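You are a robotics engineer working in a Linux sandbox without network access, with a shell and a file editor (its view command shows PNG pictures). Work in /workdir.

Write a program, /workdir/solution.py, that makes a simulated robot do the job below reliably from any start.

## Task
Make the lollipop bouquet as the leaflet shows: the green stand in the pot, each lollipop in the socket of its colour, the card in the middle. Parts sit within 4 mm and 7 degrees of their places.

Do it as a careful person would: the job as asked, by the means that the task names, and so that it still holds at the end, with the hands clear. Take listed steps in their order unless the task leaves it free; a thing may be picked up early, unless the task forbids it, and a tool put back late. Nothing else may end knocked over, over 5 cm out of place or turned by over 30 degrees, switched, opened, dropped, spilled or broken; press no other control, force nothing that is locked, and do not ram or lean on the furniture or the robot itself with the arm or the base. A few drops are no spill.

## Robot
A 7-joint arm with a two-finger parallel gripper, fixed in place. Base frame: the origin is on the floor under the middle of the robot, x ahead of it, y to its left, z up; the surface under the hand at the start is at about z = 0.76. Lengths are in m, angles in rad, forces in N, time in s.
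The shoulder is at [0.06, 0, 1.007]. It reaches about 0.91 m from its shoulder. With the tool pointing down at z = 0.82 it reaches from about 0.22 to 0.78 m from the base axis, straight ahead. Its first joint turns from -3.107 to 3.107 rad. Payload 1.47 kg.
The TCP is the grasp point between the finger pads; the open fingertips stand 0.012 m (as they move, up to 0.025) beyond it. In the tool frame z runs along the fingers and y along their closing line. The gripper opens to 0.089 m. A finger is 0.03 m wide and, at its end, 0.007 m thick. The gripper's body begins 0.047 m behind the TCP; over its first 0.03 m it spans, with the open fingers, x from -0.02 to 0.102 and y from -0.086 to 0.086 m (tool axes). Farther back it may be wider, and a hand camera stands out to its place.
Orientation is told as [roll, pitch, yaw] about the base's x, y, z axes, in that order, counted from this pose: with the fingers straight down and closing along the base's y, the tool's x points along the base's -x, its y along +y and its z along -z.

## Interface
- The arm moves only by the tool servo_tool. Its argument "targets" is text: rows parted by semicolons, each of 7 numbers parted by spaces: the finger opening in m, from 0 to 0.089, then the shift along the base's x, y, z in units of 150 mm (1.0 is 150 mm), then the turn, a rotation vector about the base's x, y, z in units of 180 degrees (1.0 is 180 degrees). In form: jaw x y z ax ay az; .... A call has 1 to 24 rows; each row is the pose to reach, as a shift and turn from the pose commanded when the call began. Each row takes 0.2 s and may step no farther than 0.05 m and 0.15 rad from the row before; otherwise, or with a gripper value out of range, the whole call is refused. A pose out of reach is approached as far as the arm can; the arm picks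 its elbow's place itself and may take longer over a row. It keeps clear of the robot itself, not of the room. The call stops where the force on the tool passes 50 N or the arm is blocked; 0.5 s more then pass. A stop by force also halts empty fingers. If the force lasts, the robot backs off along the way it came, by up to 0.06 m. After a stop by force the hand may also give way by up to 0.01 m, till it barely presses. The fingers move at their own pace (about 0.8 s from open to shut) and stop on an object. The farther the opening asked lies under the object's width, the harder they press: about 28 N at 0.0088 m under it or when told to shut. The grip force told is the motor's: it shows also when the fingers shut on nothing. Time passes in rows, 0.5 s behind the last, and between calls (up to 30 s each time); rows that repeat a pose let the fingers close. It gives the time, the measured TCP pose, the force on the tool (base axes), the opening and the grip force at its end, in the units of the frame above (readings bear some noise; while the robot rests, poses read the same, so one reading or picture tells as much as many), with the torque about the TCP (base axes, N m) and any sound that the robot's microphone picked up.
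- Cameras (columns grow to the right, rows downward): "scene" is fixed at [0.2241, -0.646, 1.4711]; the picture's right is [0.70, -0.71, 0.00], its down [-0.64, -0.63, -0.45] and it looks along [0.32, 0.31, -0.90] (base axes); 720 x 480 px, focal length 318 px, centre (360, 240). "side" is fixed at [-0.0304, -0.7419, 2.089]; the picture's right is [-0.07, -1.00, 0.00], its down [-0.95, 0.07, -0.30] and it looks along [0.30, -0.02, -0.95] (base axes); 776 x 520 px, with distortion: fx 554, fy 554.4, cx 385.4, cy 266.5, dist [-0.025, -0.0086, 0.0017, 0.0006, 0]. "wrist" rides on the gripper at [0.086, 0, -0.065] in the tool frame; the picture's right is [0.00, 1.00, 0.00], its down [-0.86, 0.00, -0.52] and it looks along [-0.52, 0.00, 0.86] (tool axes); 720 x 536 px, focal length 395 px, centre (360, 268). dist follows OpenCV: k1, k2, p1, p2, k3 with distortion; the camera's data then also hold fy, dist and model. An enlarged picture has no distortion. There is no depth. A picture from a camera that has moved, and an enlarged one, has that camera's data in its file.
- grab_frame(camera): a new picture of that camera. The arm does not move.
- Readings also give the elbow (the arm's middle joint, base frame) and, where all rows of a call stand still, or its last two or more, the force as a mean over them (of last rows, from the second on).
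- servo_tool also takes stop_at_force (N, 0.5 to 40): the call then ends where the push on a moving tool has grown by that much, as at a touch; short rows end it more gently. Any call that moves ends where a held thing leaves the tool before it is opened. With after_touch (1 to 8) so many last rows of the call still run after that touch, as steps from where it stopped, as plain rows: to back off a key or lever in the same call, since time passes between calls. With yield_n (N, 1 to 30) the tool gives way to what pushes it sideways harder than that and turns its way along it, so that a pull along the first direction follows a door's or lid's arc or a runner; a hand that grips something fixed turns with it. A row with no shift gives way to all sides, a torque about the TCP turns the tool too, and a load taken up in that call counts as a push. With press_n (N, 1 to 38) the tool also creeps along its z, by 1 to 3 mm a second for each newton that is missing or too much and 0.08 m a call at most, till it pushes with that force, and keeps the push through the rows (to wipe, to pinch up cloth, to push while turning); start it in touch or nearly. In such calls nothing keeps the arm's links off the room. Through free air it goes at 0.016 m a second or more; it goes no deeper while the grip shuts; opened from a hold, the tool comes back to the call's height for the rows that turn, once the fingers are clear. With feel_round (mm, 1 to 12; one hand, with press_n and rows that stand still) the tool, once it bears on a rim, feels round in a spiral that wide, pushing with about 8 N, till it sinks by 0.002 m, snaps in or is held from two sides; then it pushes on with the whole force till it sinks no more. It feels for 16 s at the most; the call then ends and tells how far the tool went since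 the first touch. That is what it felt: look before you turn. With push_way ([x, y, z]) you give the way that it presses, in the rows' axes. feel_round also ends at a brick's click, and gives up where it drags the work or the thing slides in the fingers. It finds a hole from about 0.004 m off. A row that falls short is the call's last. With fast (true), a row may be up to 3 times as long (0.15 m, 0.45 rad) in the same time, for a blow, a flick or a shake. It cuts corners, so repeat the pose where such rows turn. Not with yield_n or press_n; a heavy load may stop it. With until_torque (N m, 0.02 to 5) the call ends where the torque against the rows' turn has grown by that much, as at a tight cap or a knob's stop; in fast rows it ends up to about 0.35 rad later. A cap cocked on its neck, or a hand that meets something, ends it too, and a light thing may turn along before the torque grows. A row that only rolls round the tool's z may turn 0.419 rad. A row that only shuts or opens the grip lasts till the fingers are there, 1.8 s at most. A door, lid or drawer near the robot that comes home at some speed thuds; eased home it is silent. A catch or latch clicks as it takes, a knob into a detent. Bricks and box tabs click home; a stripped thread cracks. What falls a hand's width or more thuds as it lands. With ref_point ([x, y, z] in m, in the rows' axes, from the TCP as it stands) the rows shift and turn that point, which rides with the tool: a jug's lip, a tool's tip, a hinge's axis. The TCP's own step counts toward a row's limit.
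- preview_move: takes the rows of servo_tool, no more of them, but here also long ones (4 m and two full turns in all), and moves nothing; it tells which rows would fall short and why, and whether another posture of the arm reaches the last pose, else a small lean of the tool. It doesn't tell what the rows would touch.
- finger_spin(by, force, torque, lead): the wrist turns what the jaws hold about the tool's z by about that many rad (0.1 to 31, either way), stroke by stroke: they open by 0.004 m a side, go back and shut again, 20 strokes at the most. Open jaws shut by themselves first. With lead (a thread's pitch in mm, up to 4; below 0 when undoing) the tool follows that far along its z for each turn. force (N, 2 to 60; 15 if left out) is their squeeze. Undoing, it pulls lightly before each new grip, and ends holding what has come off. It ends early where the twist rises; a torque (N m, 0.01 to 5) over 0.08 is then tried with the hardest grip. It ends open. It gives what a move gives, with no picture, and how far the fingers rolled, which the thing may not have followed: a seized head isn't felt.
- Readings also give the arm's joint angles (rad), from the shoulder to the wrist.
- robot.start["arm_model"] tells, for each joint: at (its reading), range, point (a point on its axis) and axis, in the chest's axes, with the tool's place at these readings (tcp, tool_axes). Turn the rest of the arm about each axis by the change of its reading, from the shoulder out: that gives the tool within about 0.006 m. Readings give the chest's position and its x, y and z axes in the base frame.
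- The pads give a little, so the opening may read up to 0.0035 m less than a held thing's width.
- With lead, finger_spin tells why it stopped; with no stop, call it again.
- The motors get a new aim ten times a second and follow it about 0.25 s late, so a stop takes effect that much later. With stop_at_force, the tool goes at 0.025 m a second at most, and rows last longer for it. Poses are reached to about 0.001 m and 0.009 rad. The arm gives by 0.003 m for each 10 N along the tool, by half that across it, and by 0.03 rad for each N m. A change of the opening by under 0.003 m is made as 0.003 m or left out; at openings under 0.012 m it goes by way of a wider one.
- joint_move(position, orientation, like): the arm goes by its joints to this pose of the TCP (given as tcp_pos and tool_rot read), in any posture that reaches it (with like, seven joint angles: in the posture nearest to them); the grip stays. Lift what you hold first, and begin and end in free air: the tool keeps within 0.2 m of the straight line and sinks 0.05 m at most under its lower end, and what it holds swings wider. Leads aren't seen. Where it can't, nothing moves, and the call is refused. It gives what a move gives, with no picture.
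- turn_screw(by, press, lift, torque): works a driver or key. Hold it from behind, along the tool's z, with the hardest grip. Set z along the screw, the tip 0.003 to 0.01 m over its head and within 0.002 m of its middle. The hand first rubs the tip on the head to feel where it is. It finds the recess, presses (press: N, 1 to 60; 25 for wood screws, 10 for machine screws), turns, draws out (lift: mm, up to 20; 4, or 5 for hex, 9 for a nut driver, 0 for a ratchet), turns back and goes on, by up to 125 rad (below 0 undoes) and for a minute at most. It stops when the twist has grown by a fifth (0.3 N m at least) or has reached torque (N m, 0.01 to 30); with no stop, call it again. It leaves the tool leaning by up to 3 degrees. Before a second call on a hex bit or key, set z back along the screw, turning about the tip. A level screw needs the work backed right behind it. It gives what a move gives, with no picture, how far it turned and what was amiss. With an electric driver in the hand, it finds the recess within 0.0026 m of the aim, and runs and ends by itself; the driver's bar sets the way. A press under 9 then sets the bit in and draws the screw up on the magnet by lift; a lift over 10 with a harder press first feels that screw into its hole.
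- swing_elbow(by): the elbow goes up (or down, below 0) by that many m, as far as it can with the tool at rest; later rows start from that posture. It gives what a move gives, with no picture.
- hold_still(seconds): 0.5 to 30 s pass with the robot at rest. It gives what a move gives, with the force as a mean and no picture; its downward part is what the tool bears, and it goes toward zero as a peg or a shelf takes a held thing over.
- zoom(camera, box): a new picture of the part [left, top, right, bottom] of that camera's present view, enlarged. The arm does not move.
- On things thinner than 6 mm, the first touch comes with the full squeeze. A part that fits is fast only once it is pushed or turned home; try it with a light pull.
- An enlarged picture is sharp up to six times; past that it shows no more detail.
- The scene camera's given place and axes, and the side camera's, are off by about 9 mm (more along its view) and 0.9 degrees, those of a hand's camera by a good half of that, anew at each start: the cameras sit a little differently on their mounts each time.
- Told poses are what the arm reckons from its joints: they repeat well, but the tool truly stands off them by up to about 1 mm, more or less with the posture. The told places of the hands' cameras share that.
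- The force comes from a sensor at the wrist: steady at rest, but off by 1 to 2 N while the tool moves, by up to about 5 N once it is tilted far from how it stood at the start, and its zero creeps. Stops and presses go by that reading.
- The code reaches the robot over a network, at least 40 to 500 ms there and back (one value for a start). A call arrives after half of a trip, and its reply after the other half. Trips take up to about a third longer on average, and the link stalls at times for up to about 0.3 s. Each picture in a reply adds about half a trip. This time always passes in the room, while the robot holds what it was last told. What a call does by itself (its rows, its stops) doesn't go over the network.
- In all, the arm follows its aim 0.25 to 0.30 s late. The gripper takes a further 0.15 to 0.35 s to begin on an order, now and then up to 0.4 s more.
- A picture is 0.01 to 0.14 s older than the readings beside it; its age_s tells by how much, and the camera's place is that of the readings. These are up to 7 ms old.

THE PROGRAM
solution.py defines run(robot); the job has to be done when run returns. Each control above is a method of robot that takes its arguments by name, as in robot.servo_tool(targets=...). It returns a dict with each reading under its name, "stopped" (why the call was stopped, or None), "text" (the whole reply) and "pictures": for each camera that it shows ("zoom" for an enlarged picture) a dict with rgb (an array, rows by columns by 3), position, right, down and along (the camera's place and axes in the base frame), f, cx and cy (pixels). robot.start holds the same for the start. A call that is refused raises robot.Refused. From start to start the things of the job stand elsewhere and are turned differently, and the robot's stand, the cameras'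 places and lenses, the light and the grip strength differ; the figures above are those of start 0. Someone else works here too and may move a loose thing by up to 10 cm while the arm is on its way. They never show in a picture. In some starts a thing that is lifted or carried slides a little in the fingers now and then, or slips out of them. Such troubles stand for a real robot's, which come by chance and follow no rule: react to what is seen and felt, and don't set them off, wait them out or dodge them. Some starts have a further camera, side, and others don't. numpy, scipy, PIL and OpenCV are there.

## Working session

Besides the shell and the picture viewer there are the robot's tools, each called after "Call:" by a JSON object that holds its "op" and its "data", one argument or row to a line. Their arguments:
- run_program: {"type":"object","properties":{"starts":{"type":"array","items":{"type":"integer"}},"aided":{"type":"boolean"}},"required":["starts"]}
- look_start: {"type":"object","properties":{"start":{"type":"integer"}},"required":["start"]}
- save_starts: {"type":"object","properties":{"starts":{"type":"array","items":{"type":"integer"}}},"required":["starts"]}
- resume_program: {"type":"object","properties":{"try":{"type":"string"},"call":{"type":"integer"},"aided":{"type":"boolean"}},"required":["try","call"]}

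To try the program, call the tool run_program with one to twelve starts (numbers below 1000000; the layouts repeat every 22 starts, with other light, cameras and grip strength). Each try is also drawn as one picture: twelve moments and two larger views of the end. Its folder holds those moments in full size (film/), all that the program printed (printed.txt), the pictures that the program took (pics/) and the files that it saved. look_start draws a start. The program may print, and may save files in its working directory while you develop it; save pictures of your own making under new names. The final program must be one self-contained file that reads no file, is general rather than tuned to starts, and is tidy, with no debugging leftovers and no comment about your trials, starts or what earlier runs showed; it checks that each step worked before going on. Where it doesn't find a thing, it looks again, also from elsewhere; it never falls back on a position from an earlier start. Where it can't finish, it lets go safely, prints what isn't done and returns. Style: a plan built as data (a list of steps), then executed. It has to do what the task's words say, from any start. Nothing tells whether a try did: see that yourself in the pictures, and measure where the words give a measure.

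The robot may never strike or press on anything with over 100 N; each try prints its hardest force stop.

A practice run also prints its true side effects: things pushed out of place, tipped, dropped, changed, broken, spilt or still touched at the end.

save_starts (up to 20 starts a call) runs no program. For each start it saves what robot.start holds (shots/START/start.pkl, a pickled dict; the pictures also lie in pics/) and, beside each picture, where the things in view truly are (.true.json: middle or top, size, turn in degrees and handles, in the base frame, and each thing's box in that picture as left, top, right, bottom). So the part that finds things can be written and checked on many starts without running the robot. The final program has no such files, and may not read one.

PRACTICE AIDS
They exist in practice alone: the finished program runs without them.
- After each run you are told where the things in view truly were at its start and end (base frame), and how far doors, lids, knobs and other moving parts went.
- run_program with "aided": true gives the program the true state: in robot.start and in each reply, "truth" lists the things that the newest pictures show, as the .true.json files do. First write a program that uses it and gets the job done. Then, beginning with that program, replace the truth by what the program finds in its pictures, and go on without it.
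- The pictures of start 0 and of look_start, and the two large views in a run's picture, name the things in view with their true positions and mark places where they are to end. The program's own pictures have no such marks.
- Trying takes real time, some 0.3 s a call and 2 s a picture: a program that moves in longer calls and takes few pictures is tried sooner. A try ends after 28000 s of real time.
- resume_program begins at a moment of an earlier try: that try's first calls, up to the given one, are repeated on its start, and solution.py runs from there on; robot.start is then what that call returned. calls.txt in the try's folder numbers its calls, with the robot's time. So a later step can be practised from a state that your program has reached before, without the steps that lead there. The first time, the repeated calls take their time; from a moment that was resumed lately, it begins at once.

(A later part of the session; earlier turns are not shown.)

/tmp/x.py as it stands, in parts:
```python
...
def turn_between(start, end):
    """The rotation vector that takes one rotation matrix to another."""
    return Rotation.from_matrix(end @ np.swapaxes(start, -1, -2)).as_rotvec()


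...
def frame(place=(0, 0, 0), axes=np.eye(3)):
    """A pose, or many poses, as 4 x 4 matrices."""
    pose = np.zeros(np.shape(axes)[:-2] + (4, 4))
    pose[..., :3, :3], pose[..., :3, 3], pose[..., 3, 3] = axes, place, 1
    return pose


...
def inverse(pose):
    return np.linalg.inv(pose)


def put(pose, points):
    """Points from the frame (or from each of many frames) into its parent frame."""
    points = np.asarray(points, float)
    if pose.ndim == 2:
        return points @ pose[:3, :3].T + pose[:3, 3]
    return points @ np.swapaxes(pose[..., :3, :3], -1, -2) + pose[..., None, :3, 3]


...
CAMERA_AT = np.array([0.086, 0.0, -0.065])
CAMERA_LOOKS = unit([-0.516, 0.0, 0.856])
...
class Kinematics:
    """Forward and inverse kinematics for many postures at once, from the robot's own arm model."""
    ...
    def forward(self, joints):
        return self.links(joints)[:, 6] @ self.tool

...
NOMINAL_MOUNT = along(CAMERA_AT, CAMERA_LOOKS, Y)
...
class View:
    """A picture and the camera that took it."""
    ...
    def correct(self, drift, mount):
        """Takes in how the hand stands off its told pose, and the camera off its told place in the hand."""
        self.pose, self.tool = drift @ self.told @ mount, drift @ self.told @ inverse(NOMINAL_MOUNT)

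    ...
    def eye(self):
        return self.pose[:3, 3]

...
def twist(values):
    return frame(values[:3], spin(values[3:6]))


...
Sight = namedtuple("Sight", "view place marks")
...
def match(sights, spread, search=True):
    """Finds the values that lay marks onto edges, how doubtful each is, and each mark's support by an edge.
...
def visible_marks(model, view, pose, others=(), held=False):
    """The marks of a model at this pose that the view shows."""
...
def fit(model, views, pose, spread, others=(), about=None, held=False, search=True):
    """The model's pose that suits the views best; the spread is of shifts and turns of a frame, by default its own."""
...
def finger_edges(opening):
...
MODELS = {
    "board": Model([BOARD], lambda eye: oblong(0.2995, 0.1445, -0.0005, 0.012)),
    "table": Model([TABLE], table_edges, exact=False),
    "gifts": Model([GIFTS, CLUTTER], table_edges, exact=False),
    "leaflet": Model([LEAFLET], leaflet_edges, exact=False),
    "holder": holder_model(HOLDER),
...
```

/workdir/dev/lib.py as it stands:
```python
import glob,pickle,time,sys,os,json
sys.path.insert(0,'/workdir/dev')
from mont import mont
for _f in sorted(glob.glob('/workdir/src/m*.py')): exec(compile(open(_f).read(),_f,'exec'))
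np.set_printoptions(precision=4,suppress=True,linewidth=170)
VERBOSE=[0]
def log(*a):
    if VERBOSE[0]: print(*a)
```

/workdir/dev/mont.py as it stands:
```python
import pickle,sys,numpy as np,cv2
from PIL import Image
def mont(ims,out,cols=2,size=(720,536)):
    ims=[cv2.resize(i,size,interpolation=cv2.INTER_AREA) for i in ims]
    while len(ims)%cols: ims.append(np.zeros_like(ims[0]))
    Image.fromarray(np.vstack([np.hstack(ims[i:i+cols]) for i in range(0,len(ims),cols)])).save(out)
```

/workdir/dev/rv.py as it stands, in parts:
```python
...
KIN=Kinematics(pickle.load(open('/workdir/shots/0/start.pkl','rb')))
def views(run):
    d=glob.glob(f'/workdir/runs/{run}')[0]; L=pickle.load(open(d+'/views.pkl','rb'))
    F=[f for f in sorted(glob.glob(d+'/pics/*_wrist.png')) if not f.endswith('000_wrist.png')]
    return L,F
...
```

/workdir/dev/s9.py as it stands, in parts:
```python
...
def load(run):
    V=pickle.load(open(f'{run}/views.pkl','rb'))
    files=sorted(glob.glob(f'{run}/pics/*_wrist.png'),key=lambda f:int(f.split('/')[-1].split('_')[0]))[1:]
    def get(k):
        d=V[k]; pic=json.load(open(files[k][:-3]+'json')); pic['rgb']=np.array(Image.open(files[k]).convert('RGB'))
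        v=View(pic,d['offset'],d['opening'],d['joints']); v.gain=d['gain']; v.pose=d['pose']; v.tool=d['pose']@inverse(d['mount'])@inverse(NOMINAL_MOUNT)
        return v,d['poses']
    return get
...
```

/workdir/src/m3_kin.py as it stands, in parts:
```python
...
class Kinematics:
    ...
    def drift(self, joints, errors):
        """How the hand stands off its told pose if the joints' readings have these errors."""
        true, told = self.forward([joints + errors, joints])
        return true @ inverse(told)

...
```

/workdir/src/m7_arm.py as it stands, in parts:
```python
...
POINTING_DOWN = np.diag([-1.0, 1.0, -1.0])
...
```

View /workdir/pics/a.png

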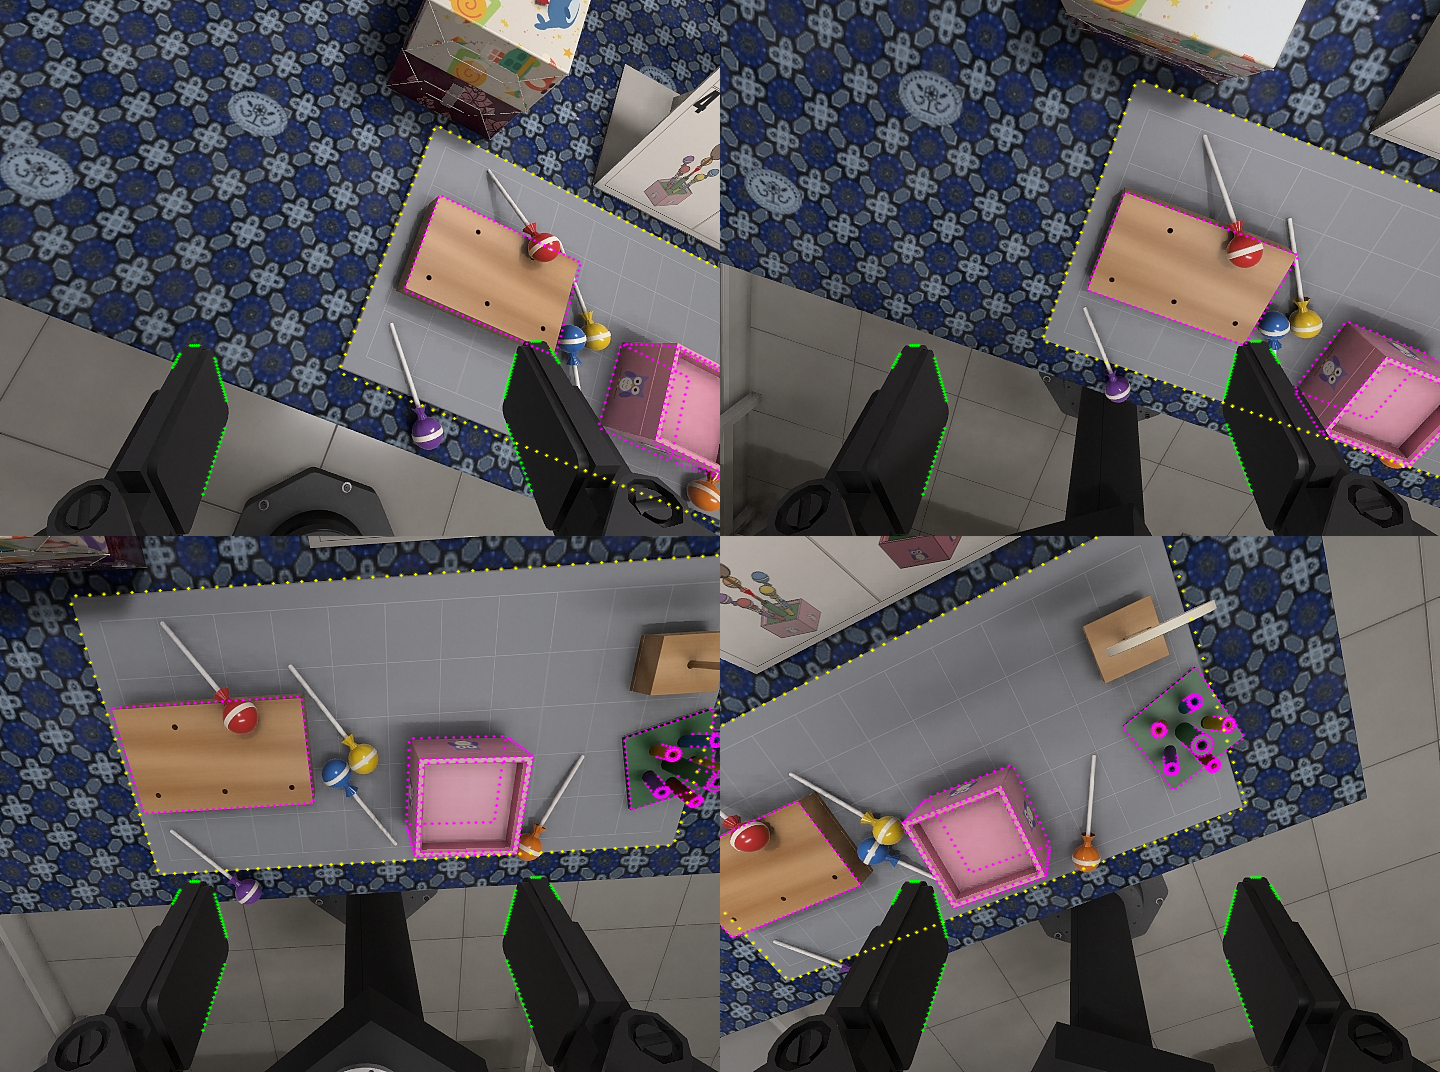

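```bash
cd /workdir; cat > dev/c2.py <<'EOF'
import sys; sys.path.insert(0,'/workdir/dev')
from rv import *
def raw(run):
    d=glob.glob(f'/workdir/runs/{run}')[0]
    L,F=views(run); vs=[]
    for k in range(len(L)):
        if L[k]['poses'] or np.abs(L[k]['errors']).max()>0: break
        e=L[k]; j=json.load(open(F[k][:-3]+'json')); j['rgb']=np.array(Image.open(F[k]).convert('RGB'))
        vs.append(View(j,e['offset'],e['opening'],e['joints']))
    return vs,L[min(k+1,len(L)-1)]
def cal(views, board, kinematics, rounds=3, wide=1.0, verbose=True, rot=0.005):
    blend = copy.copy(views[0])
    blend.smooth = np.mean([view.smooth for view in views], 0)
    def fingers(mount):
        return Sight(blend, lambda v: inverse(NOMINAL_MOUNT @ mount @ twist(v)), finger_edges(blend.opening))
    def rim(view):
        def place(v):
            camera = kinematics.drift(view.joints, errors + v[12:]) @ view.told @ mount @ twist(v)
            return inverse(camera) @ board @ twist(v[6:])
        return Sight(view, place, visible_marks(MODELS["board"], view, board))
    def refit_board(spread):
        for view in views:
            view.correct(kinematics.drift(view.joints, errors), mount)
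        return fit(MODELS["board"], views, board, spread)
    m=match(lambda _: [fingers(np.eye(4))], [0.005, 0.005, 0.008, rot, rot, rot])
    mount = twist(m.values)
    if verbose: print(' fingers',m.support.mean().round(2),m.values[:3]*1e3,np.degrees(m.values[3:]))
    errors = np.zeros(7)
    b = refit_board([0.02, 0.02, 0, 0, 0, 0.03]); board=b.pose
    if verbose: print(' board',b.support.round(2))
    spread = np.r_[[0.001*wide] * 3, 0.005*wide, 0.005*wide, 0.003*wide, 0.002*wide, 0.002*wide, 0, 0, 0, 0.003*wide, 0, [0.002] * 5, 0]
    for _ in range(rounds):
        m = match(lambda _: [fingers(mount), *map(rim, views)], spread); values=m.values
        mount, board, errors = mount @ twist(values), board @ twist(values[6:]), errors + values[12:]
        if verbose: print('  ',m.support[:78].mean().round(2),m.support[78:].mean().round(2),(mount[:3,3]*1e3).round(1),np.degrees(turn_between(np.eye(3),mount[:3,:3])).round(2),(errors*1e3).round(1))
    return mount, errors, refit_board([0.001, 0.001, 0.001, 0, 0, 0.002])
if __name__=='__main__':
    vs,e=raw(sys.argv[1]); print(len(vs))
    for wide in (1,2,3):
        t=time.time(); r=cal(vs,e['poses']['board'],KIN,rounds=6,wide=wide); print(wide,r[2].support,time.time()-t)
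EOF
python3 dev/c2.py 041_start231; cat src/m3_kin.py | sed -n 1,60p
```

```text
6
 fingers 0.98 [ -1.4137   0.1286 -11.6323] [-0.0116  0.0517  0.6163]
 board 0.56
   0.98 0.68 [ -1.   -0.5 -11.3] [-0.36 -0.09  0.68] [ 0.   6.2  1.8 -2.1  1.4 -1.9  0. ]
   0.98 0.68 [ -1.   -0.6 -11.3] [-0.38 -0.09  0.69] [ 0.   8.1  3.  -3.9  1.4 -1.4  0. ]
   0.98 0.68 [ -1.   -0.6 -11.3] [-0.39 -0.08  0.7 ] [ 0.   9.3  3.6 -5.2  1.4 -0.9  0. ]
   0.98 0.69 [ -1.   -0.6 -11.3] [-0.4  -0.08  0.71] [ 0.  10.   4.  -5.8  1.4 -0.6  0. ]
   0.98 0.68 [ -1.   -0.6 -11.3] [-0.41 -0.08  0.71] [ 0.  10.5  4.3 -6.3  1.4 -0.5  0. ]
   0.98 0.68 [ -1.   -0.6 -11.3] [-0.41 -0.08  0.71] [ 0.  10.7  4.4 -6.5  1.4 -0.4  0. ]
1 0.6867067 1.649416208267212
 fingers 0.98 [ -1.4137   0.1286 -11.6323] [-0.0116  0.0517  0.6163]
 board 0.56
   0.97 0.71 [ -1.   -0.8 -11.4] [-0.49 -0.08  0.74] [ 0.   0.1  1.3  4.9  1.4 -5.2  0. ]
   0.98 0.72 [ -1.   -1.  -11.3] [-0.56 -0.08  0.73] [ 0.  -0.2  1.3  5.3  1.4 -5.3  0. ]
   0.98 0.72 [ -1.   -1.  -11.3] [-0.57 -0.08  0.73] [ 0.  -0.3  1.3  5.3  1.4 -5.3  0. ]
   0.98 0.72 [ -1.   -1.  -11.3] [-0.57 -0.08  0.74] [ 0.  -0.4  1.2  5.4  1.4 -5.3  0. ]
   0.98 0.72 [ -1.   -1.  -11.3] [-0.56 -0.08  0.74] [ 0.  -0.5  1.2  5.5  1.4 -5.4  0. ]
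   0.98 0.72 [ -1.   -0.9 -11.3] [-0.56 -0.08  0.74] [ 0.  -0.5  1.2  5.6  1.3 -5.4  0. ]
2 0.71785474 1.758988380432129
 fingers 0.98 [ -1.4137   0.1286 -11.6323] [-0.0116  0.0517  0.6163]
 board 0.56
   0.98 0.72 [ -1.   -1.  -11.3] [-0.59 -0.09  0.72] [ 0.   1.   1.   4.1  1.4 -4.8  0. ]
   0.98 0.72 [ -1.   -1.  -11.3] [-0.57 -0.09  0.73] [ 0.   0.2  1.2  4.9  1.4 -5.2  0. ]
   0.98 0.72 [ -1.   -1.  -11.3] [-0.57 -0.09  0.73] [ 0.  -0.2  1.2  5.3  1.4 -5.3  0. ]
   0.98 0.72 [ -1.   -1.  -11.3] [-0.57 -0.08  0.74] [ 0.  -0.4  1.2  5.4  1.4 -5.3  0. ]
   0.98 0.72 [ -1.   -1.  -11.3] [-0.57 -0.08  0.74] [ 0.  -0.4  1.2  5.5  1.4 -5.4  0. ]
   0.98 0.72 [ -1.   -1.  -11.3] [-0.57 -0.08  0.74] [ 0.  -0.5  1.2  5.5  1.4 -5.4  0. ]
3 0.7179195 1.6526966094970703


# ---------------------------------------------------------------- the arm

class Kinematics:
    """Forward and inverse kinematics for many postures at once, from the robot's own arm model."""

    def __init__(self, start):
        model = start["arm_model"]
        chest = frame(start["chest position"], np.array(start["chest axes"]).T)
        self.zero = np.array(model["at"])
        self.points = put(chest, model["point"])
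        self.axes = unit(np.array(model["axis"]) @ chest[:3, :3].T)
        self.tool = chest @ along(model["tcp"], model["tool_axes"][2], model["tool_axes"][0])
        self.cross = np.array([np.cross(axis, np.eye(3)).T for axis in self.axes])
        self.shoulder = self.points[0]
        low, high = np.array(model["range"]).T
        self.low, self.high = low + 0.12, high - 0.12
        self.low[[1, 3, 5]], self.high[[1, 3, 5]] = (-0.5, 0.6, -1.2), (1.6, 2.68, 2.6)
        self.barred = np.zeros((0, 7))
        elbow, wrist, flange = self.points[[3, 4, 6]]
        bend = wrist + self.axes[4] * ((elbow - wrist) @ self.axes[4])
        knee = flange + self.axes[6] * ((wrist - flange) @ self.axes[6])
        self.limbs = [(3, np.c_[np.linspace(bend, wrist, 9)[:-1], np.full(8, 0.065)]),
                      (4, np.c_[wrist + np.outer([-0.04, 0, 0.04], self.axes[5]), np.full(3, 0.055)]),
                      (5, np.c_[np.linspace(knee, flange, 5), np.full(5, 0.048)])]

    def links(self, joints):
        """How each link has moved from the model's posture: (n, 7, 4, 4)."""
        change = (np.reshape(joints, (-1, 7)) - self.zero)[..., None, None]
        axes = np.eye(3) + np.sin(change) * self.cross + (1 - np.cos(change)) * (self.cross @ self.cross)
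        moves = np.zeros(axes.shape[:2] + (4, 4))
        moves[..., :3, :3], moves[..., 3, 3] = axes, 1
        moves[..., :3, 3] = self.points - (axes @ self.points[..., None])[..., 0]
        for k in range(1, 7):
            moves[:, k] = moves[:, k - 1] @ moves[:, k]
        return moves

    def forward(self, joints):
        return self.links(joints)[:, 6] @ self.tool

    def drift(self, joints, errors):
        """How the hand stands off its told pose if the joints' readings have these errors."""
        true, told = self.forward([joints + errors, joints])
        return true @ inverse(told)

    def rates(self, moves):
        """The tool's shift and (scaled) turn for each joint: (n, 7, 6)."""
        tools = (moves[:, 6] @ self.tool)[:, None, :3, 3]
        axes = (moves[..., :3, :3] @ self.axes[..., None])[..., 0]
        points = (moves[..., :3, :3] @ self.points[..., None])[..., 0] + moves[..., :3, 3]
        return np.concatenate([np.cross(axes, tools - points), 0.25 * axes], -1)

    def solve(self, poses, joints, swivel=None):
        """Joint angles from the given ones on that reach the poses, and their merit (below zero: none).

        With a swivel, the spare freedom is used to bring the third joint near it and the fifth near zero."""
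        poses = np.asarray(poses).reshape(-1, 4, 4)
        joints = np.array(np.broadcast_to(joints, (len(poses), 7)))
        settle = 0 if swivel is None else 18
```

Call:
{"op": "save_starts", "data": {
  "starts": [231]
}}

```text
shots/231: start.pkl, pics/000_scene.true.json, pics/000_wrist.true.json, pics/000_side.true.json
```

```bash
cd /workdir; for r in 041_start231 041_start230 039_start166; do f=$(ls runs/$r/pics/*_wrist.json | sed -n 2p); echo $f; cat $f | tr -d ' \n'; echo; done; head -30 runs/041_start231/log.txt | cut -c1-160; head -22 runs/041_start231/calls.txt | cut -c1-200
```

```text
runs/041_start231/pics/004_wrist.json
{"position":[0.6039,-0.1395,1.1406],"right":[-0.3723,-0.904,0.21],"down":[-0.9256,0.3453,-0.1545],"along":[0.0672,-0.2519,-0.9655],"f":395.0,"cx":360.0,"cy":268.0,"age_s":0.101}
runs/041_start230/pics/004_wrist.json
{"position":[0.5483,-0.1629,1.1489],"right":[-0.4395,-0.8772,0.193],"down":[-0.8953,0.4107,-0.1725],"along":[0.0721,-0.2487,-0.966],"f":395.0,"cx":360.0,"cy":268.0,"age_s":0.017}
runs/039_start166/pics/002_wrist.json
{"position":[0.4871,-0.0986,1.1497],"right":[-0.8946,-0.4439,0.0523],"down":[-0.4415,0.8597,-0.257],"along":[0.0691,-0.2531,-0.9649],"f":395.0,"cx":360.0,"cy":268.0,"age_s":0.046}
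    . 0.0 [ 409.8 -284.1 1094.9] 0.0888 0.0 [0. 0. 0.]  
route 10 [47. 47.] 0 0 2
    . 3.7 [ 490.8 -215.8 1070. ] 0.0888 0.1 [ 0.3  0.  -0.3]  
jump off by 0.01 
    . 6.0 [ 571.1 -147.8 1046. ] 0.0888 0.0 [-0.1  0.  -0.2]  
jump off by 0.05 
  picture 0
route 10 [47. 47.] 0 0 2
    . 8.2 [ 616.6 -230.7 1058.1] 0.0888 0.0 [-0.2 -0.1 -0.1]  
jump off by 0.04 
    . 10.4 [ 662.2 -313.8 1070.2] 0.0888 0.0 [0.  0.2 0. ]  
jump off by 0.04 
  picture 1
route 10 [47. 47.] 0 0 1
    . 12.4 [ 491.7 -469.6 1074.4] 0.0888 0.1 [0.3 0.2 0.1]  
jump off by 0.02 
  picture 2
route 10 [47. 47.] 0 0 1
    . 14.5 [ 315.1 -609.8 1070.3] 0.0888 0.0 [ 0.2  0.5 -0.4]  
jump off by 0.02 
  picture 3
route 10 [47. 47.] 0 0 2
    . 17.1 [ 246.  -549.6 1056.7] 0.0888 0.0 [ 0.2  0.  -0.4]  
jump off by 0.01 
    . 19.1 [ 177.3 -489.9 1041.2] 0.0888 0.1 [ 0.4  0.  -0.1]  
jump off by 0.05 
  picture 4
route 10 [47. 47.] 0 0 3
    . 22.0 [ 258.9 -423.3 1041.5] 0.0888 0.1 [ 0.  -0.2 -0.4]  
jump off by 0.01 
1 3.7 s joint_move
2 6.0 s joint_move
3 6.3 s grab_frame
4 8.2 s joint_move
5 10.4 s joint_move
6 10.7 s grab_frame
7 12.4 s joint_move
8 12.7 s grab_frame
9 14.5 s joint_move
10 14.8 s grab_frame
11 17.1 s joint_move
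12 19.1 s joint_move
13 19.5 s grab_frame
14 22.0 s joint_move
15 24.3 s joint_move
16 26.6 s joint_move
17 26.9 s grab_frame
18 47.2 s joint_move
19 47.5 s grab_frame
20 49.9 s joint_move
21 52.3 s joint_move
22 54.4 s joint_move
```

```bash
cd /workdir; ls runs/041_start231/pics | head -24 | tr '\n' ' '; echo; python3 - <<'EOF'
import sys; sys.path.insert(0,'/workdir/dev')
from c2 import *
import json
S=pickle.load(open('/workdir/shots/231/start.pkl','rb'))
S0=pickle.load(open('/workdir/shots/0/start.pkl','rb'))
for s in (S,S0): print(s['chest position'],s['chest axes'],s['arm_model']['at'],s['tcp_pos'],s['tool_rot'], s['pictures']['wrist']['position'])
K=Kinematics(S)
print(json.load(open('/workdir/shots/231/pics/000_scene.true.json')) if 0 else '')
vs,e=raw('041_start231')
print('offset',e['offset'])
for v in vs: print(v.joints, (K.forward(v.joints)[0][:3,3]-v.tool[:3,3])*1e3, np.degrees(turn_between(K.forward(v.joints)[0][:3,:3],v.tool[:3,:3])))
T=json.load(open('/workdir/shots/231/pics/000_side.true.json'))
print(str(T)[:1500])
print(e['poses']['board'])
EOF
```

```text
000_scene.json 000_scene.png 000_side.json 000_side.png 000_wrist.json 000_wrist.png 004_wrist.json 004_wrist.png 007_wrist.json 007_wrist.png 010_wrist.json 010_wrist.png 012_wrist.json 012_wrist.png 016_wrist.json 016_wrist.png 021_wrist.json 021_wrist.png 024_wrist.json 024_wrist.png 029_wrist.json 029_wrist.png 032_wrist.json 032_wrist.png 
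[0.0, 0.0001, 1.0071] [[1.0, 0.0, 0.0], [0.0, 1.0, 0.0], [0.0, 0.0, 1.0]] [-0.54297, -0.09215, -0.1309, 1.77605, -0.01204, 1.45683, 2.46947] [0.4098, -0.2841, 1.0949] [0.0, 0.0, 0.0] [ 0.3296 -0.2844  1.1521]
[0.0001, -0.0, 1.0069] [[1.0, 0.0, 0.0], [0.0, 1.0, 0.0], [0.0, 0.0, 1.0]] [-0.65642, -0.04433, 0.01344, 1.69175, 0.0007, 1.49453, 2.49861] [0.4304, -0.2773, 1.1062] [0.0, 0.0, 0.0] [ 0.346  -0.2774  1.171 ]

offset [ 0.0058 -0.0003 -0.0078]
[-0.34  -0.213  0.094  2.314 -0.613  0.422  0.555] [3.5819 3.024  0.4637] [ 0.0884  0.0384 -0.0876]
[-0.552  0.681  0.073  0.833  0.052  1.461 -0.052] [ 6.0652 -2.2591 -0.1632] [-0.0653 -0.0299  0.025 ]
[-0.812  0.506 -0.019  1.082  0.     1.429  0.002] [ 5.382  -3.1925 -0.4152] [ 0.0191  0.4656 -0.0052]
[-1.157  0.565 -0.021  1.012 -0.002  1.395  0.007] [ 5.1701 -2.7027  1.8067] [0.1047 0.0629 0.0725]
[-1.388 -0.215 -0.166  2.302  1.061  0.799 -1.787] [ 1.2682  2.4498 -0.4262] [0.0234 0.1202 0.0817]
[-0.733 -0.389  0.227  2.44  -0.826  0.695  1.578] [ 3.0498  2.7025 -0.0951] [ 0.044  -0.0338  0.0421]
{'time_s': 0.0, 'things': [{'name': 'pink flower pot', 'centre': [0.368, -0.486, 0.802], 'size': [0.098, 0.098, 0.066], 'yaw': 133.0, 'tilt': 0, 'foot_top_z': [0.769, 0.835], 'box': [263, 270, 317, 326]}, {'name': 'green stand', 'centre': [0.219, -0.651, 0.801], 'size': [0.085, 0.085, 0.064], 'yaw': -118.0, 'tilt': 0, 'foot_top_z': [0.769, 0.833], 'box': [318, 345, 364, 392]}, {'name': 'red lollipop', 'centre': [0.62, -0.413, 0.795], 'size': [0.031, 0.029, 0.127], 'yaw': -95.0, 'tilt': 68, 'foot_top_z': [0.757, 0.833], 'box': [276, 195, 296, 227]}, {'name': 'yellow lollipop', 'centre': [0.51, -0.454, 0.778], 'size': [0.031, 0.029, 0.127], 'yaw': -100.0, 'tilt': 84, 'foot_top_z': [0.757, 0.8], 'box': [280, 231, 304, 270]}, {'name':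 'blue lollipop', 'centre': [0.426, -0.405, 0.778], 'size': [0.031, 0.029, 0.127], 'yaw': 77.0, 'tilt': 84, 'foot_top_z': [0.757, 0.8], 'box': [258, 254, 282, 297]}, {'name': 'orange lollipop', 'centre': [0.273, -0.536, 0.778], 'size': [0.031, 0.029, 0.127], 'yaw': -162.0, 'tilt': 84, 'foot_top_z': [0.757, 0.8], 'box': [277, 335, 327, 347]}, {'name': 'purple lollipop', 'centre': [0.501, -0.236, 0.773], 'size': [0.031, 0.029, 0.127], 'yaw': -95.0, 'tilt': 88, 'foot_top_z': [0.757, 0.79], 'box': [205, 221, 227, 262]}, {'name': 'round greeting card', 'centre': [0.308, -0.706, 0.867], 'size': [0.06, 0.006, 0.185], 'yaw': -135.0, 'tilt': 1, 'foot_top_z': [0.774, 0.959], 'box': [360, 313, 375, 337]}, {'name': 'lollipop holder', 'centre': [0.569, -0.357, 0.
[[-0.7067  0.7075  0.      0.4267]
 [-0.7075 -0.7067  0.     -0.4868]
 [ 0.      0.      1.      0.769 ]
 [ 0.      0.      0.      1.    ]]
```

```bash
cd /workdir; cat > dev/c3.py <<'EOF'
import sys; sys.path.insert(0,'/workdir/dev')
from c2 import *
import re
def tcps(d):
    out=[];last=None
    for l in open(d+'/log.txt'):
        if l.startswith('    .'): last=np.array(re.findall(r'-?\d+\.?\d*',l.split('[')[1].split(']')[0]),float)/1e3
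        if l.startswith('  picture'): out.append(last)
        if l.startswith('calibrated'): break
    return out
for d in sorted(sum((glob.glob('/workdir/runs/'+a) for a in sys.argv[1:]),[])):
    run=d.split('/')[-1]; L,F=views(run); T=tcps(d)
    print(run,'offset',(L[0]['offset']*1e3).round(1))
    for k,t in enumerate(T):
        j=json.load(open(F[k][:-3]+'json')); R=np.array([j[n] for n in('right','down','along')]).T@NOMINAL_MOUNT[:3,:3].T
        o=np.array(j['position'])-t-R@CAMERA_AT
        print('    base',(o*1e3).round(1),'tool',(R.T@o*1e3).round(1))
EOF
python3 dev/c3.py 041_start231 041_start230 039_start166 039_start171; python3 - <<'EOF'
import sys; sys.path.insert(0,'/workdir/dev')
from lib import *
print(CAMERA_AT,CAMERA_LOOKS)
for f in sorted(glob.glob('/workdir/shots/*/start.pkl')):
    S=pickle.load(open(f,'rb')); w=S['pictures']['wrist']
    told=frame(S["tcp_pos"], Rotation.from_euler("xyz", S["tool_rot"]).as_matrix() @ POINTING_DOWN)
    R=np.array([w[n] for n in('right','down','along')]).T@NOMINAL_MOUNT[:3,:3].T
    print(f.split('/')[-2].ljust(5),((w['position']-put(told,CAMERA_AT))*1e3).round(1),np.degrees(turn_between(told[:3,:3],R)).round(2),S['tool_rot'],w['f'],w['cx'],w['cy'])
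EOF
```

```text
039_start166 offset [-2.1 -0.4  0.1]
    base [-1.6 -0.8  0.2] tool [ 0.1  1.8 -0.1]
    base [-1.8 -0.8 -0.4] tool [-1.3  1.5  0.1]
    base [-1.6 -0.6 -0.1] tool [-0.4  1.7  0.1]
    base [-1.9 -0.5  0.2] tool [0.1 1.9 0. ]
    base [-1.1 -0.4  0.5] tool [-0.1  1.  -0.8]
    base [-2.  -0.8  0. ] tool [1.7 0.9 0.9]
039_start171 offset [-1.5 -0.9 -0.3]
    base [-1.1 -1.8  0.2] tool [0.9 1.6 0.9]
    base [-0.9 -0.6  0.1] tool [-0.4  1.  -0.2]
    base [-0.8 -0.5 -0.3] tool [-0.   0.9  0.4]
    base [-1.  -1.2 -0.1] tool [1.  1.2 0.4]
    base [-0.7 -1.   0. ] tool [0.1 1.2 0.1]
    base [-0.9 -1.7  0.1] tool [-1.3  1.2 -0.7]
041_start230 offset [-2.3  0.5 -0.3]
    base [-1.4  0.9  0.1] tool [-1.1 -0.1 -1.2]
    base [-2.1  1.  -0.2] tool [-2.3  0.2 -0.2]
    base [-1.7  0.2 -0.2] tool [-1.2  1.2  0.1]
    base [-1.1  0.5 -1.1] tool [-1.   0.8  1. ]
    base [-1.6  0.4  0.1] tool [-0.3  1.4 -0.8]
    base [-1.7  0.7 -0.1] tool [-1.3 -0.4 -1.2]
041_start231 offset [ 5.8 -0.3 -7.8]
    base [ 2.4 -3.1 -8.2] tool [-2.8  0.1  8.6]
    base [-1.1  1.7 -8.3] tool [-3.1 -0.3  7.9]
    base [ 0.1  3.  -7.5] tool [-3.  -2.2  7.2]
    base [ 0.6  2.9 -8.3] tool [-3.8 -1.7  7.8]
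    base [ 4.1 -2.6 -7.7] tool [-2.9 -0.3  8.7]
    base [ 2.7 -2.7 -8. ] tool [-3.7 -1.5  7.9]
[ 0.086  0.    -0.065] [-0.5163  0.      0.8564]
0     [ 1.6 -0.1 -0.2] [-0.07 -0.01 -0.02] [0.0, 0.0, 0.0] 395.0 360.0 268.0
1     [ 1.3  0.2 -0.2] [-0.01  0.01  0.1 ] [-0.002, 0.002, 0.0] 395.0 360.0 268.0
10    [ 0.5  1.8 -0.4] [ 0.1  -0.1   0.01] [0.0, 0.001, -0.002] 395.0 360.0 268.0
1006  [ 1.3 -0.1 -0.5] [ 0.03 -0.03  0.07] [0.0, 0.002, 0.0] 395.0 360.0 268.0
1007  [-2.1  0.  -0.1] [-0.15  0.09  0.03] [0.0, 0.0, -0.002] 395.0 360.0 268.0
1008  [-1.3 -1.6  0. ] [ 0.05 -0.1  -0.01] [0.0, 0.0, 0.002] 395.0 360.0 268.0
1009  [-1.3  0.7  0. ] [-0.03 -0.04  0.03] [0.0, 0.0, 0.0] 395.0 360.0 268.0
1010  [-4.4  0.3 -2. ] [ 0.04  0.01 -0.13] [0.0, 0.0, 0.002] 395.0 360.0 268.0
1011  [1.  1.  0.1] [ 0.04 -0.11  0.02] [0.0, -0.002, 0.0] 395.0 360.0 268.0
1012  [-1.   0.4 -0.3] [-0.03 -0.06 -0.03] [0.0, -0.002, 0.0] 395.0 360.0 268.0
1013  [-1.9 -0.7 -0.4] [-0.05 -0.04 -0.01] [0.0, 0.002, 0.001] 395.0 360.0 268.0
1014  [-1.3  0.5 -0.4] [ 0.05  0.03 -0.1 ] [-0.002, 0.0, 0.0] 395.0 360.0 268.0
1015  [-0.7  1.8 -0.3] [-0.09 -0.02 -0.01] [-0.002, 0.0, 0.0] 395.0 360.0 268.0
1016  [-1.2  1.  -0.2] [ 0.   -0.12  0.05] [0.0, -0.002, 0.0] 395.0 360.0 268.0
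1017  [ 0.6 -1.1 -0.1] [-0.02 -0.04 -0.1 ] [0.0, 0.0, 0.002] 395.0 360.0 268.0
1018  [ 1.5 -0.3 -0.1] [-0.03 -0.09 -0.03] [0.0, 0.0, -0.002] 395.0 360.0 268.0
1019  [ 0.7 -1.1  0.1] [-0.08 -0.08 -0.06] [0.0, 0.0, 0.0] 395.0 360.0 268.0
1020  [ 0.8 -1.1 -0.2] [ 0.03 -0.11 -0.  ] [0.0, 0.0, 0.0] 395.0 360.0 268.0
1021  [-1.4  1.3 -0.5] [-0.01 -0.1   0.03] [-0.002, 0.0, 0.002] 395.0 360.0 268.0
1022  [-1.9  0.2 -0.3] [-0.02 -0.1   0.11] [0.0, 0.0, 0.0] 395.0 360.0 268.0
1023  [-0.7  1.5 -0.5] [-0.01 -0.2   0.02] [-0.002, 0.0, 0.002] 395.0 360.0 268.0
1024  [ 0.4  1.5 -0. ] [ 0.05 -0.05  0.02] [0.0, -0.002, 0.0] 395.0 360.0 268.0
1025  [ 0.6 -0.4 -0.4] [ 0.04 -0.07 -0.04] [0.0, 0.0, 0.0] 395.0 360.0 268.0
1026  [-2.5  0.4 -0.2] [ 0.14 -0.    0.03] [0.0, -0.002, 0.0] 395.0 360.0 268.0
1027  [-1.9  0.6 -0.3] [0.02 0.01 0.07] [0.002, -0.002, 0.0] 395.0 360.0 268.0
1028  [-0.6 -1.6 -0.2] [-0.    0.   -0.05] [0.0, 0.0, 0.0] 395.0 360.0 268.0
1029  [-0.3 -1.6 -0.5] [ 0.03 -0.15 -0.04] [0.0, 0.002, 0.002] 395.0 360.0 268.0
1030  [-0.  -1.9 -0.2] [ 0.07 -0.08 -0.03] [0.0, 0.0, 0.0] 395.0 360.0 268.0
1031  [-1.1 -1.3  0.1] [-0.03 -0.04 -0.04] [0.0, 0.0, 0.0] 395.0 360.0 268.0
1032  [-0.  -1.3 -1.3] [ 0.01 -0.08  0.03] [0.0, 0.0, -0.002] 395.0 360.0 268.0
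1033  [-0.3 -2.1 -0.6] [ 0.08 -0.07  0.04] [0.0, 0.002, 0.002] 395.0 360.0 268.0
1034  [ 0.8 -1.1 -0.4] [-0.02 -0.18  0.09] [0.0, 0.0, 0.001] 395.0 360.0 268.0
1035  [ 2.4 -0.5 -1.6] [-0.07 -0.04  0.04] [0.0, 0.0, 0.0] 395.0 360.0 268.0
1036  [-1.1 -1.7 -0.2] [ 0.08 -0.05  0.09] [0.0, 0.0, 0.0] 395.0 360.0 268.0
1037  [ 1.2  0.8 -0.2] [-0.02  0.01  0.01] [-0.003, 0.0, 0.005] 395.0 360.0 268.0
1038  [ 0.  -1.9 -0.2] [ 0.08 -0.07  0.1 ] [0.0, 0.0, 0.0] 395.0 360.0 268.0
1039  [ 1.3  0.2 -0. ] [-0.    0.06 -0.02] [0.0, -0.002, 0.002] 395.0 360.0 268.0
1040  [-1.8 -0.5 -0.2] [-0.01 -0.06 -0.05] [0.0, 0.0, 0.0] 395.0 360.0 268.0
1041  [-1.4 -0.8 -0.3] [ 0.11 -0.04  0.02] [0.0, 0.0, 0.0] 395.0 360.0 268.0
1042  [ 1.1  1.4 -0.2] [-0.03 -0.02 -0.07] [-0.002, 0.002, -0.005] 395.0 360.0 268.0
1043  [ 1.3  0.6 -0.5] [-0.1  -0.18  0.01] [0.0, 0.0, 0.0] 395.0 360.0 268.0
1044  [-2.1  0.2 -0.1] [-0.12 -0.04 -0.05] [0.0, 0.0, 0.002] 395.0 360.0 268.0
1045  [ 1.5 -0.7 -0.1] [-0.06 -0.12 -0.05] [0.002, 0.002, 0.0] 395.0 360.0 268.0
11    [-0.5  1.9 -0.1] [0.02 0.03 0.1 ] [0.0, 0.0, 0.0] 395.0 360.0 268.0
12    [ 0.3 -1.4 -0.3] [ 0.08 -0.15 -0.02] [0.0, 0.0, 0.0] 395.0 360.0 268.0
13    [ 0.1 -1.6 -0.2] [-0.04 -0.14  0.05] [0.0, 0.0, -0.002] 395.0 360.0 268.0
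14    [-1.2  0.9 -0.2] [ 0.07 -0.01 -0.05] [0.0, 0.0, 0.0] 395.0 360.0 268.0
15    [ 0.8 -1.3 -0. ] [ 0.06 -0.06 -0.01] [0.0, -0.002, 0.0] 395.0 360.0 268.0
16    [-1.   1.5 -0.2] [-0.03 -0.12 -0.02] [0.0, 0.0, 0.0] 395.0 360.0 268.0
17    [1.2 0.4 0.1] [-0.08 -0.21  0.06] [-0.001, -0.001, 0.0] 395.0 360.0 268.0
18    [ 1.   0.6 -0.2] [ 0.05 -0.13 -0.12] [0.002, 0.002, 0.0] 395.0 360.0 268.0
19    [ 0.2 -1.1 -0.2] [ 0.12 -0.04 -0.05] [0.0, 0.0, 0.0] 395.0 360.0 268.0
2     [ 1.4 -1.2 -0.3] [-0.05 -0.12 -0.07] [-0.002, 0.0, 0.0] 395.0 360.0 268.0
20    [-2.1  0.1  0. ] [ 0.07 -0.07  0.03] [-0.002, 0.0, 0.002] 395.0 360.0 268.0
21    [-1.9 -0.2 -0.1] [ 0.1  -0.14 -0.  ] [-0.002, 0.0, 0.0] 395.0 360.0 268.0
231   [ 5.8 -0.3 -7.8] [-0.03 -0.04  0.01] [0.0, 0.0, 0.0] 395.0 360.0 268.0
3     [-0.3  1.7 -0.1] [ 0.01 -0.02 -0.08] [0.0, 0.0, 0.0] 395.0 360.0 268.0
4     [-1.5 -1.3 -0.3] [-0.01 -0.12  0.01] [0.0, 0.002, 0.0] 395.0 360.0 268.0
5     [-1.8  0.4  0. ] [-0.02 -0.04  0.01] [0.0, 0.0, 0.0] 395.0 360.0 268.0
6     [-1.6  0.1 -0.5] [-0.11 -0.02 -0.01] [0.002, 0.0, 0.004] 395.0 360.0 268.0
7     [ 0.5 -1.4 -0.3] [-0.06 -0.09 -0.02] [-0.002, 0.002, 0.0] 395.0 360.0 268.0
8     [-0.6 -1.5 -0.1] [-0.02 -0.08 -0.02] [0.0, 0.0, 0.0] 395.0 360.0 268.0
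9     [-0.3  1.7 -0.6] [ 0.03 -0.03  0.01] [0.0, 0.0, 0.0] 395.0 360.0 268.0
97    [-3.2 -1.  -1.6] [-0.06 -0.13  0.03] [0.0, 0.0, 0.0] 395.0 360.0 268.0
```

```bash
cd /workdir; cat > dev/c4.py <<'EOF'
import sys; sys.path.insert(0,'/workdir/dev')
from c2 import *
import re
def data(d):
    run=d.split('/')[-1]; L,F=views(run); out=[];last=None;kind=None;k=0
    for l in open(d+'/log.txt'):
        if l.startswith('    .'): last=np.array(re.findall(r'-?\d+\.?\d*',l.split('[')[1].split(']')[0]),float)/1e3; kind=0
        if l.startswith('jump off'): kind=1
        if l.startswith('  picture'):
            k=int(l.split()[1])
            if k>=len(F) or k>=len(L): break
            j=json.load(open(F[k][:-3]+'json')); R=np.array([j[n] for n in('right','down','along')]).T@NOMINAL_MOUNT[:3,:3].T
            t=put(inverse(KIN.drift(L[k]['joints'],L[k]['errors'])),last)
            out.append((kind,R,np.array(j['position'])-t-R@CAMERA_AT)); kind=2
    return L[0]['offset'],out
def solve(rows,prior=(0.002,0.002,0.0003,0.004,0.004,0.006),noise=0.0004):
    A=np.vstack([np.c_[np.eye(3),R] for _,R,_ in rows]+[np.diag(noise/np.array(prior))]); y=np.r_[np.concatenate([o for _,_,o in rows]),np.zeros(6)]
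    return np.linalg.lstsq(A,y,rcond=None)[0]
if __name__=='__main__':
  for d in sorted(sum((glob.glob('/workdir/runs/'+a) for a in sys.argv[1:]),[])):
    off,rows=data(d); rows=rows[:300]
    x=solve(rows,(1,)*6); res=np.array([o-x[:3]-R@x[3:] for _,R,o in rows]); kinds=np.array([r[0] for r in rows])
    y=solve([(0,POINTING_DOWN,off)]+rows[:6])
    def rms(x): return np.sqrt(np.mean([(o-x[:3]-R@x[3:])**2 for k,R,o in rows if k==0]))*1e3
    print(d.split('/')[-1],len(rows),'all',(x*1e3).round(1),'sd servo',res[kinds==0].std(0).round(5)*1e3,'jump',res[kinds==1].std(0).round(5)*1e3,'| tour',(y*1e3).round(1),'rms old %.2f tour %.2f all %.2f'%(rms(np.r_[off,0,0,0]),rms(y),rms(x)))
EOF
python3 dev/c4.py '039*' '04[01]*' | cut -c1-230
```

```text
039_start166 101 all [-1.8 -0.5  0.1  0.2 -0.   0.2] sd servo [0.18 0.15 0.17] jump [0.24 0.21 0.27] | tour [-1.8 -0.4  0.1  0.3 -0.   0.2] rms old 0.31 tour 0.18 all 0.17
039_start167 72 all [ 0.3 -1.2  0.1  0.3  0.1  0.4] sd servo [0.19 0.17 0.22] jump [0.31 0.3  0.38] | tour [ 0.3 -1.3  0.1  0.3  0.   0.4] rms old 0.31 tour 0.22 all 0.20
039_start168 82 all [0.1 1.7 0.  0.3 0.1 0.2] sd servo [0.16 0.18 0.22] jump [0.32 0.27 0.33] | tour [-0.2  1.7  0.2  0.2 -0.1  0.6] rms old 0.44 tour 0.30 all 0.19
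039_start170 86 all [-1.5  0.4  0.1  0.2 -0.   0.3] sd servo [0.23 0.16 0.22] jump [0.24 0.27 0.3 ] | tour [-1.5  0.2  0.1  0.   0.1  0.2] rms old 0.31 tour 0.27 all 0.20
039_start171 72 all [-1.1 -0.9  0.1  0.2 -0.2  0.2] sd servo [0.22 0.2  0.25] jump [0.28 0.35 0.28] | tour [-1.1 -1.   0.1  0.1 -0.   0.3] rms old 0.36 tour 0.28 all 0.23
039_start174 100 all [-0.3 -1.4  0.1  0.2 -0.   0.2] sd servo [0.18 0.15 0.18] jump [0.34 0.2  0.4 ] | tour [-0.2 -1.4  0.   0.2  0.   0.2] rms old 0.30 tour 0.19 all 0.17
039_start175 82 all [-0.6 -1.   0.   0.2  0.   0.2] sd servo [0.16 0.14 0.17] jump [0.28 0.19 0.24] | tour [-0.5 -1.   0.2  0.3 -0.   0.3] rms old 0.35 tour 0.18 all 0.16
039_start188 98 all [ 1.2 -0.8  0.1  0.3  0.   0.2] sd servo [0.16 0.19 0.19] jump [0.25 0.25 0.38] | tour [ 1.2 -1.1 -0.   0.2 -0.1  0.2] rms old 0.31 tour 0.25 all 0.18
040_start220 82 all [-0.7  1.8  0.1  0.3  0.   0.2] sd servo [0.19 0.17 0.22] jump [0.38 0.33 0.34] | tour [-0.5  1.7  0.1  0.4  0.1  0.1] rms old 0.37 tour 0.24 all 0.19
040_start221 82 all [-1.1  0.7  0.1  0.2  0.   0.2] sd servo [0.19 0.17 0.18] jump [0.38 0.22 0.53] | tour [-1.4  0.7  0.2  0.1  0.2  0.1] rms old 0.44 tour 0.30 all 0.18
040_start222 100 all [-0.7 -1.4  0.   0.3 -0.1  0.2] sd servo [0.16 0.17 0.19] jump [0.23 0.32 0.3 ] | tour [-0.7 -1.4  0.   0.1 -0.1  0.1] rms old 0.27 tour 0.20 all 0.18
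040_start223 94 all [ 0.1 -1.3  0.   0.3  0.   0.2] sd servo [0.14 0.16 0.19] jump [0.38 0.25 0.43] | tour [-0.1 -1.3  0.1  0.3 -0.   0.2] rms old 0.37 tour 0.22 all 0.17
040_start235 83 all [-0.2  2.   0.1  0.3 -0.1  0.2] sd servo [0.15 0.17 0.14] jump [0.19 0.2  0.29] | tour [-0.2  2.   0.1  0.4 -0.2  0.1] rms old 0.29 tour 0.19 all 0.15
040_start238 78 all [ 0.5  1.8  0.1  0.2 -0.1  0.3] sd servo [0.16 0.15 0.16] jump [0.38 0.34 0.3 ] | tour [ 0.4  2.   0.1  0.3 -0.2  0.3] rms old 0.39 tour 0.23 all 0.16
040_start239 95 all [-0.8 -0.9  0.1  0.3 -0.1  0.3] sd servo [0.16 0.12 0.18] jump [0.21 0.15 0.34] | tour [-0.7 -0.9 -0.   0.4 -0.1  0.2] rms old 0.44 tour 0.18 all 0.16
041_start224 71 all [0.3 1.5 0.1 0.2 0.1 0.2] sd servo [0.17 0.15 0.23] jump [0.26 0.3  0.23] | tour [ 0.2  1.5  0.1  0.2 -0.1  0.2] rms old 0.37 tour 0.23 all 0.19
041_start225 99 all [-0.5  1.8  0.1  0.2  0.   0.2] sd servo [0.18 0.13 0.18] jump [0.34 0.2  0.42] | tour [-0.7  1.7  0.   0.2  0.   0.3] rms old 0.27 tour 0.22 all 0.17
041_start226 100 all [-0.  -1.4  0.1  0.3  0.1  0.2] sd servo [0.19 0.2  0.18] jump [0.31 0.29 0.32] | tour [-0.  -1.5 -0.   0.4  0.   0.3] rms old 0.42 tour 0.25 all 0.19
041_start227 71 all [ 0.1  1.8  0.1  0.3 -0.   0.2] sd servo [0.14 0.16 0.2 ] jump [0.32 0.21 0.34] | tour [ 0.1  1.7  0.1  0.3 -0.   0.2] rms old 0.44 tour 0.18 all 0.17
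041_start228 94 all [-0.8 -1.7  0.1  0.3 -0.1  0.1] sd servo [0.17 0.18 0.18] jump [0.32 0.24 0.38] | tour [-0.6 -1.6  0.1  0.3  0.1  0. ] rms old 0.50 tour 0.27 all 0.18
041_start229 98 all [-0.6  1.6  0.1  0.2  0.   0.2] sd servo [0.17 0.17 0.19] jump [0.24 0.34 0.34] | tour [-0.4  1.7 -0.   0.4 -0.   0. ] rms old 0.30 tour 0.23 all 0.18
041_start230 90 all [-1.8  0.9  0.1  0.2  0.   0.2] sd servo [0.19 0.21 0.24] jump [0.3  0.27 0.49] | tour [-2.   0.7 -0.   0.2 -0.3  0.3] rms old 0.47 tour 0.41 all 0.22
041_start231 300 all [-14.7 -21.4 -28.7  39.4 -31.1 -58.1] sd servo [164.9  173.02  95.69] jump [165.22 138.96 106.06] | tour [ 1.6 -0.2  0.2 -4.3 -0.1  7.7] rms old 159.92 tour 160.45 all 150.82
```

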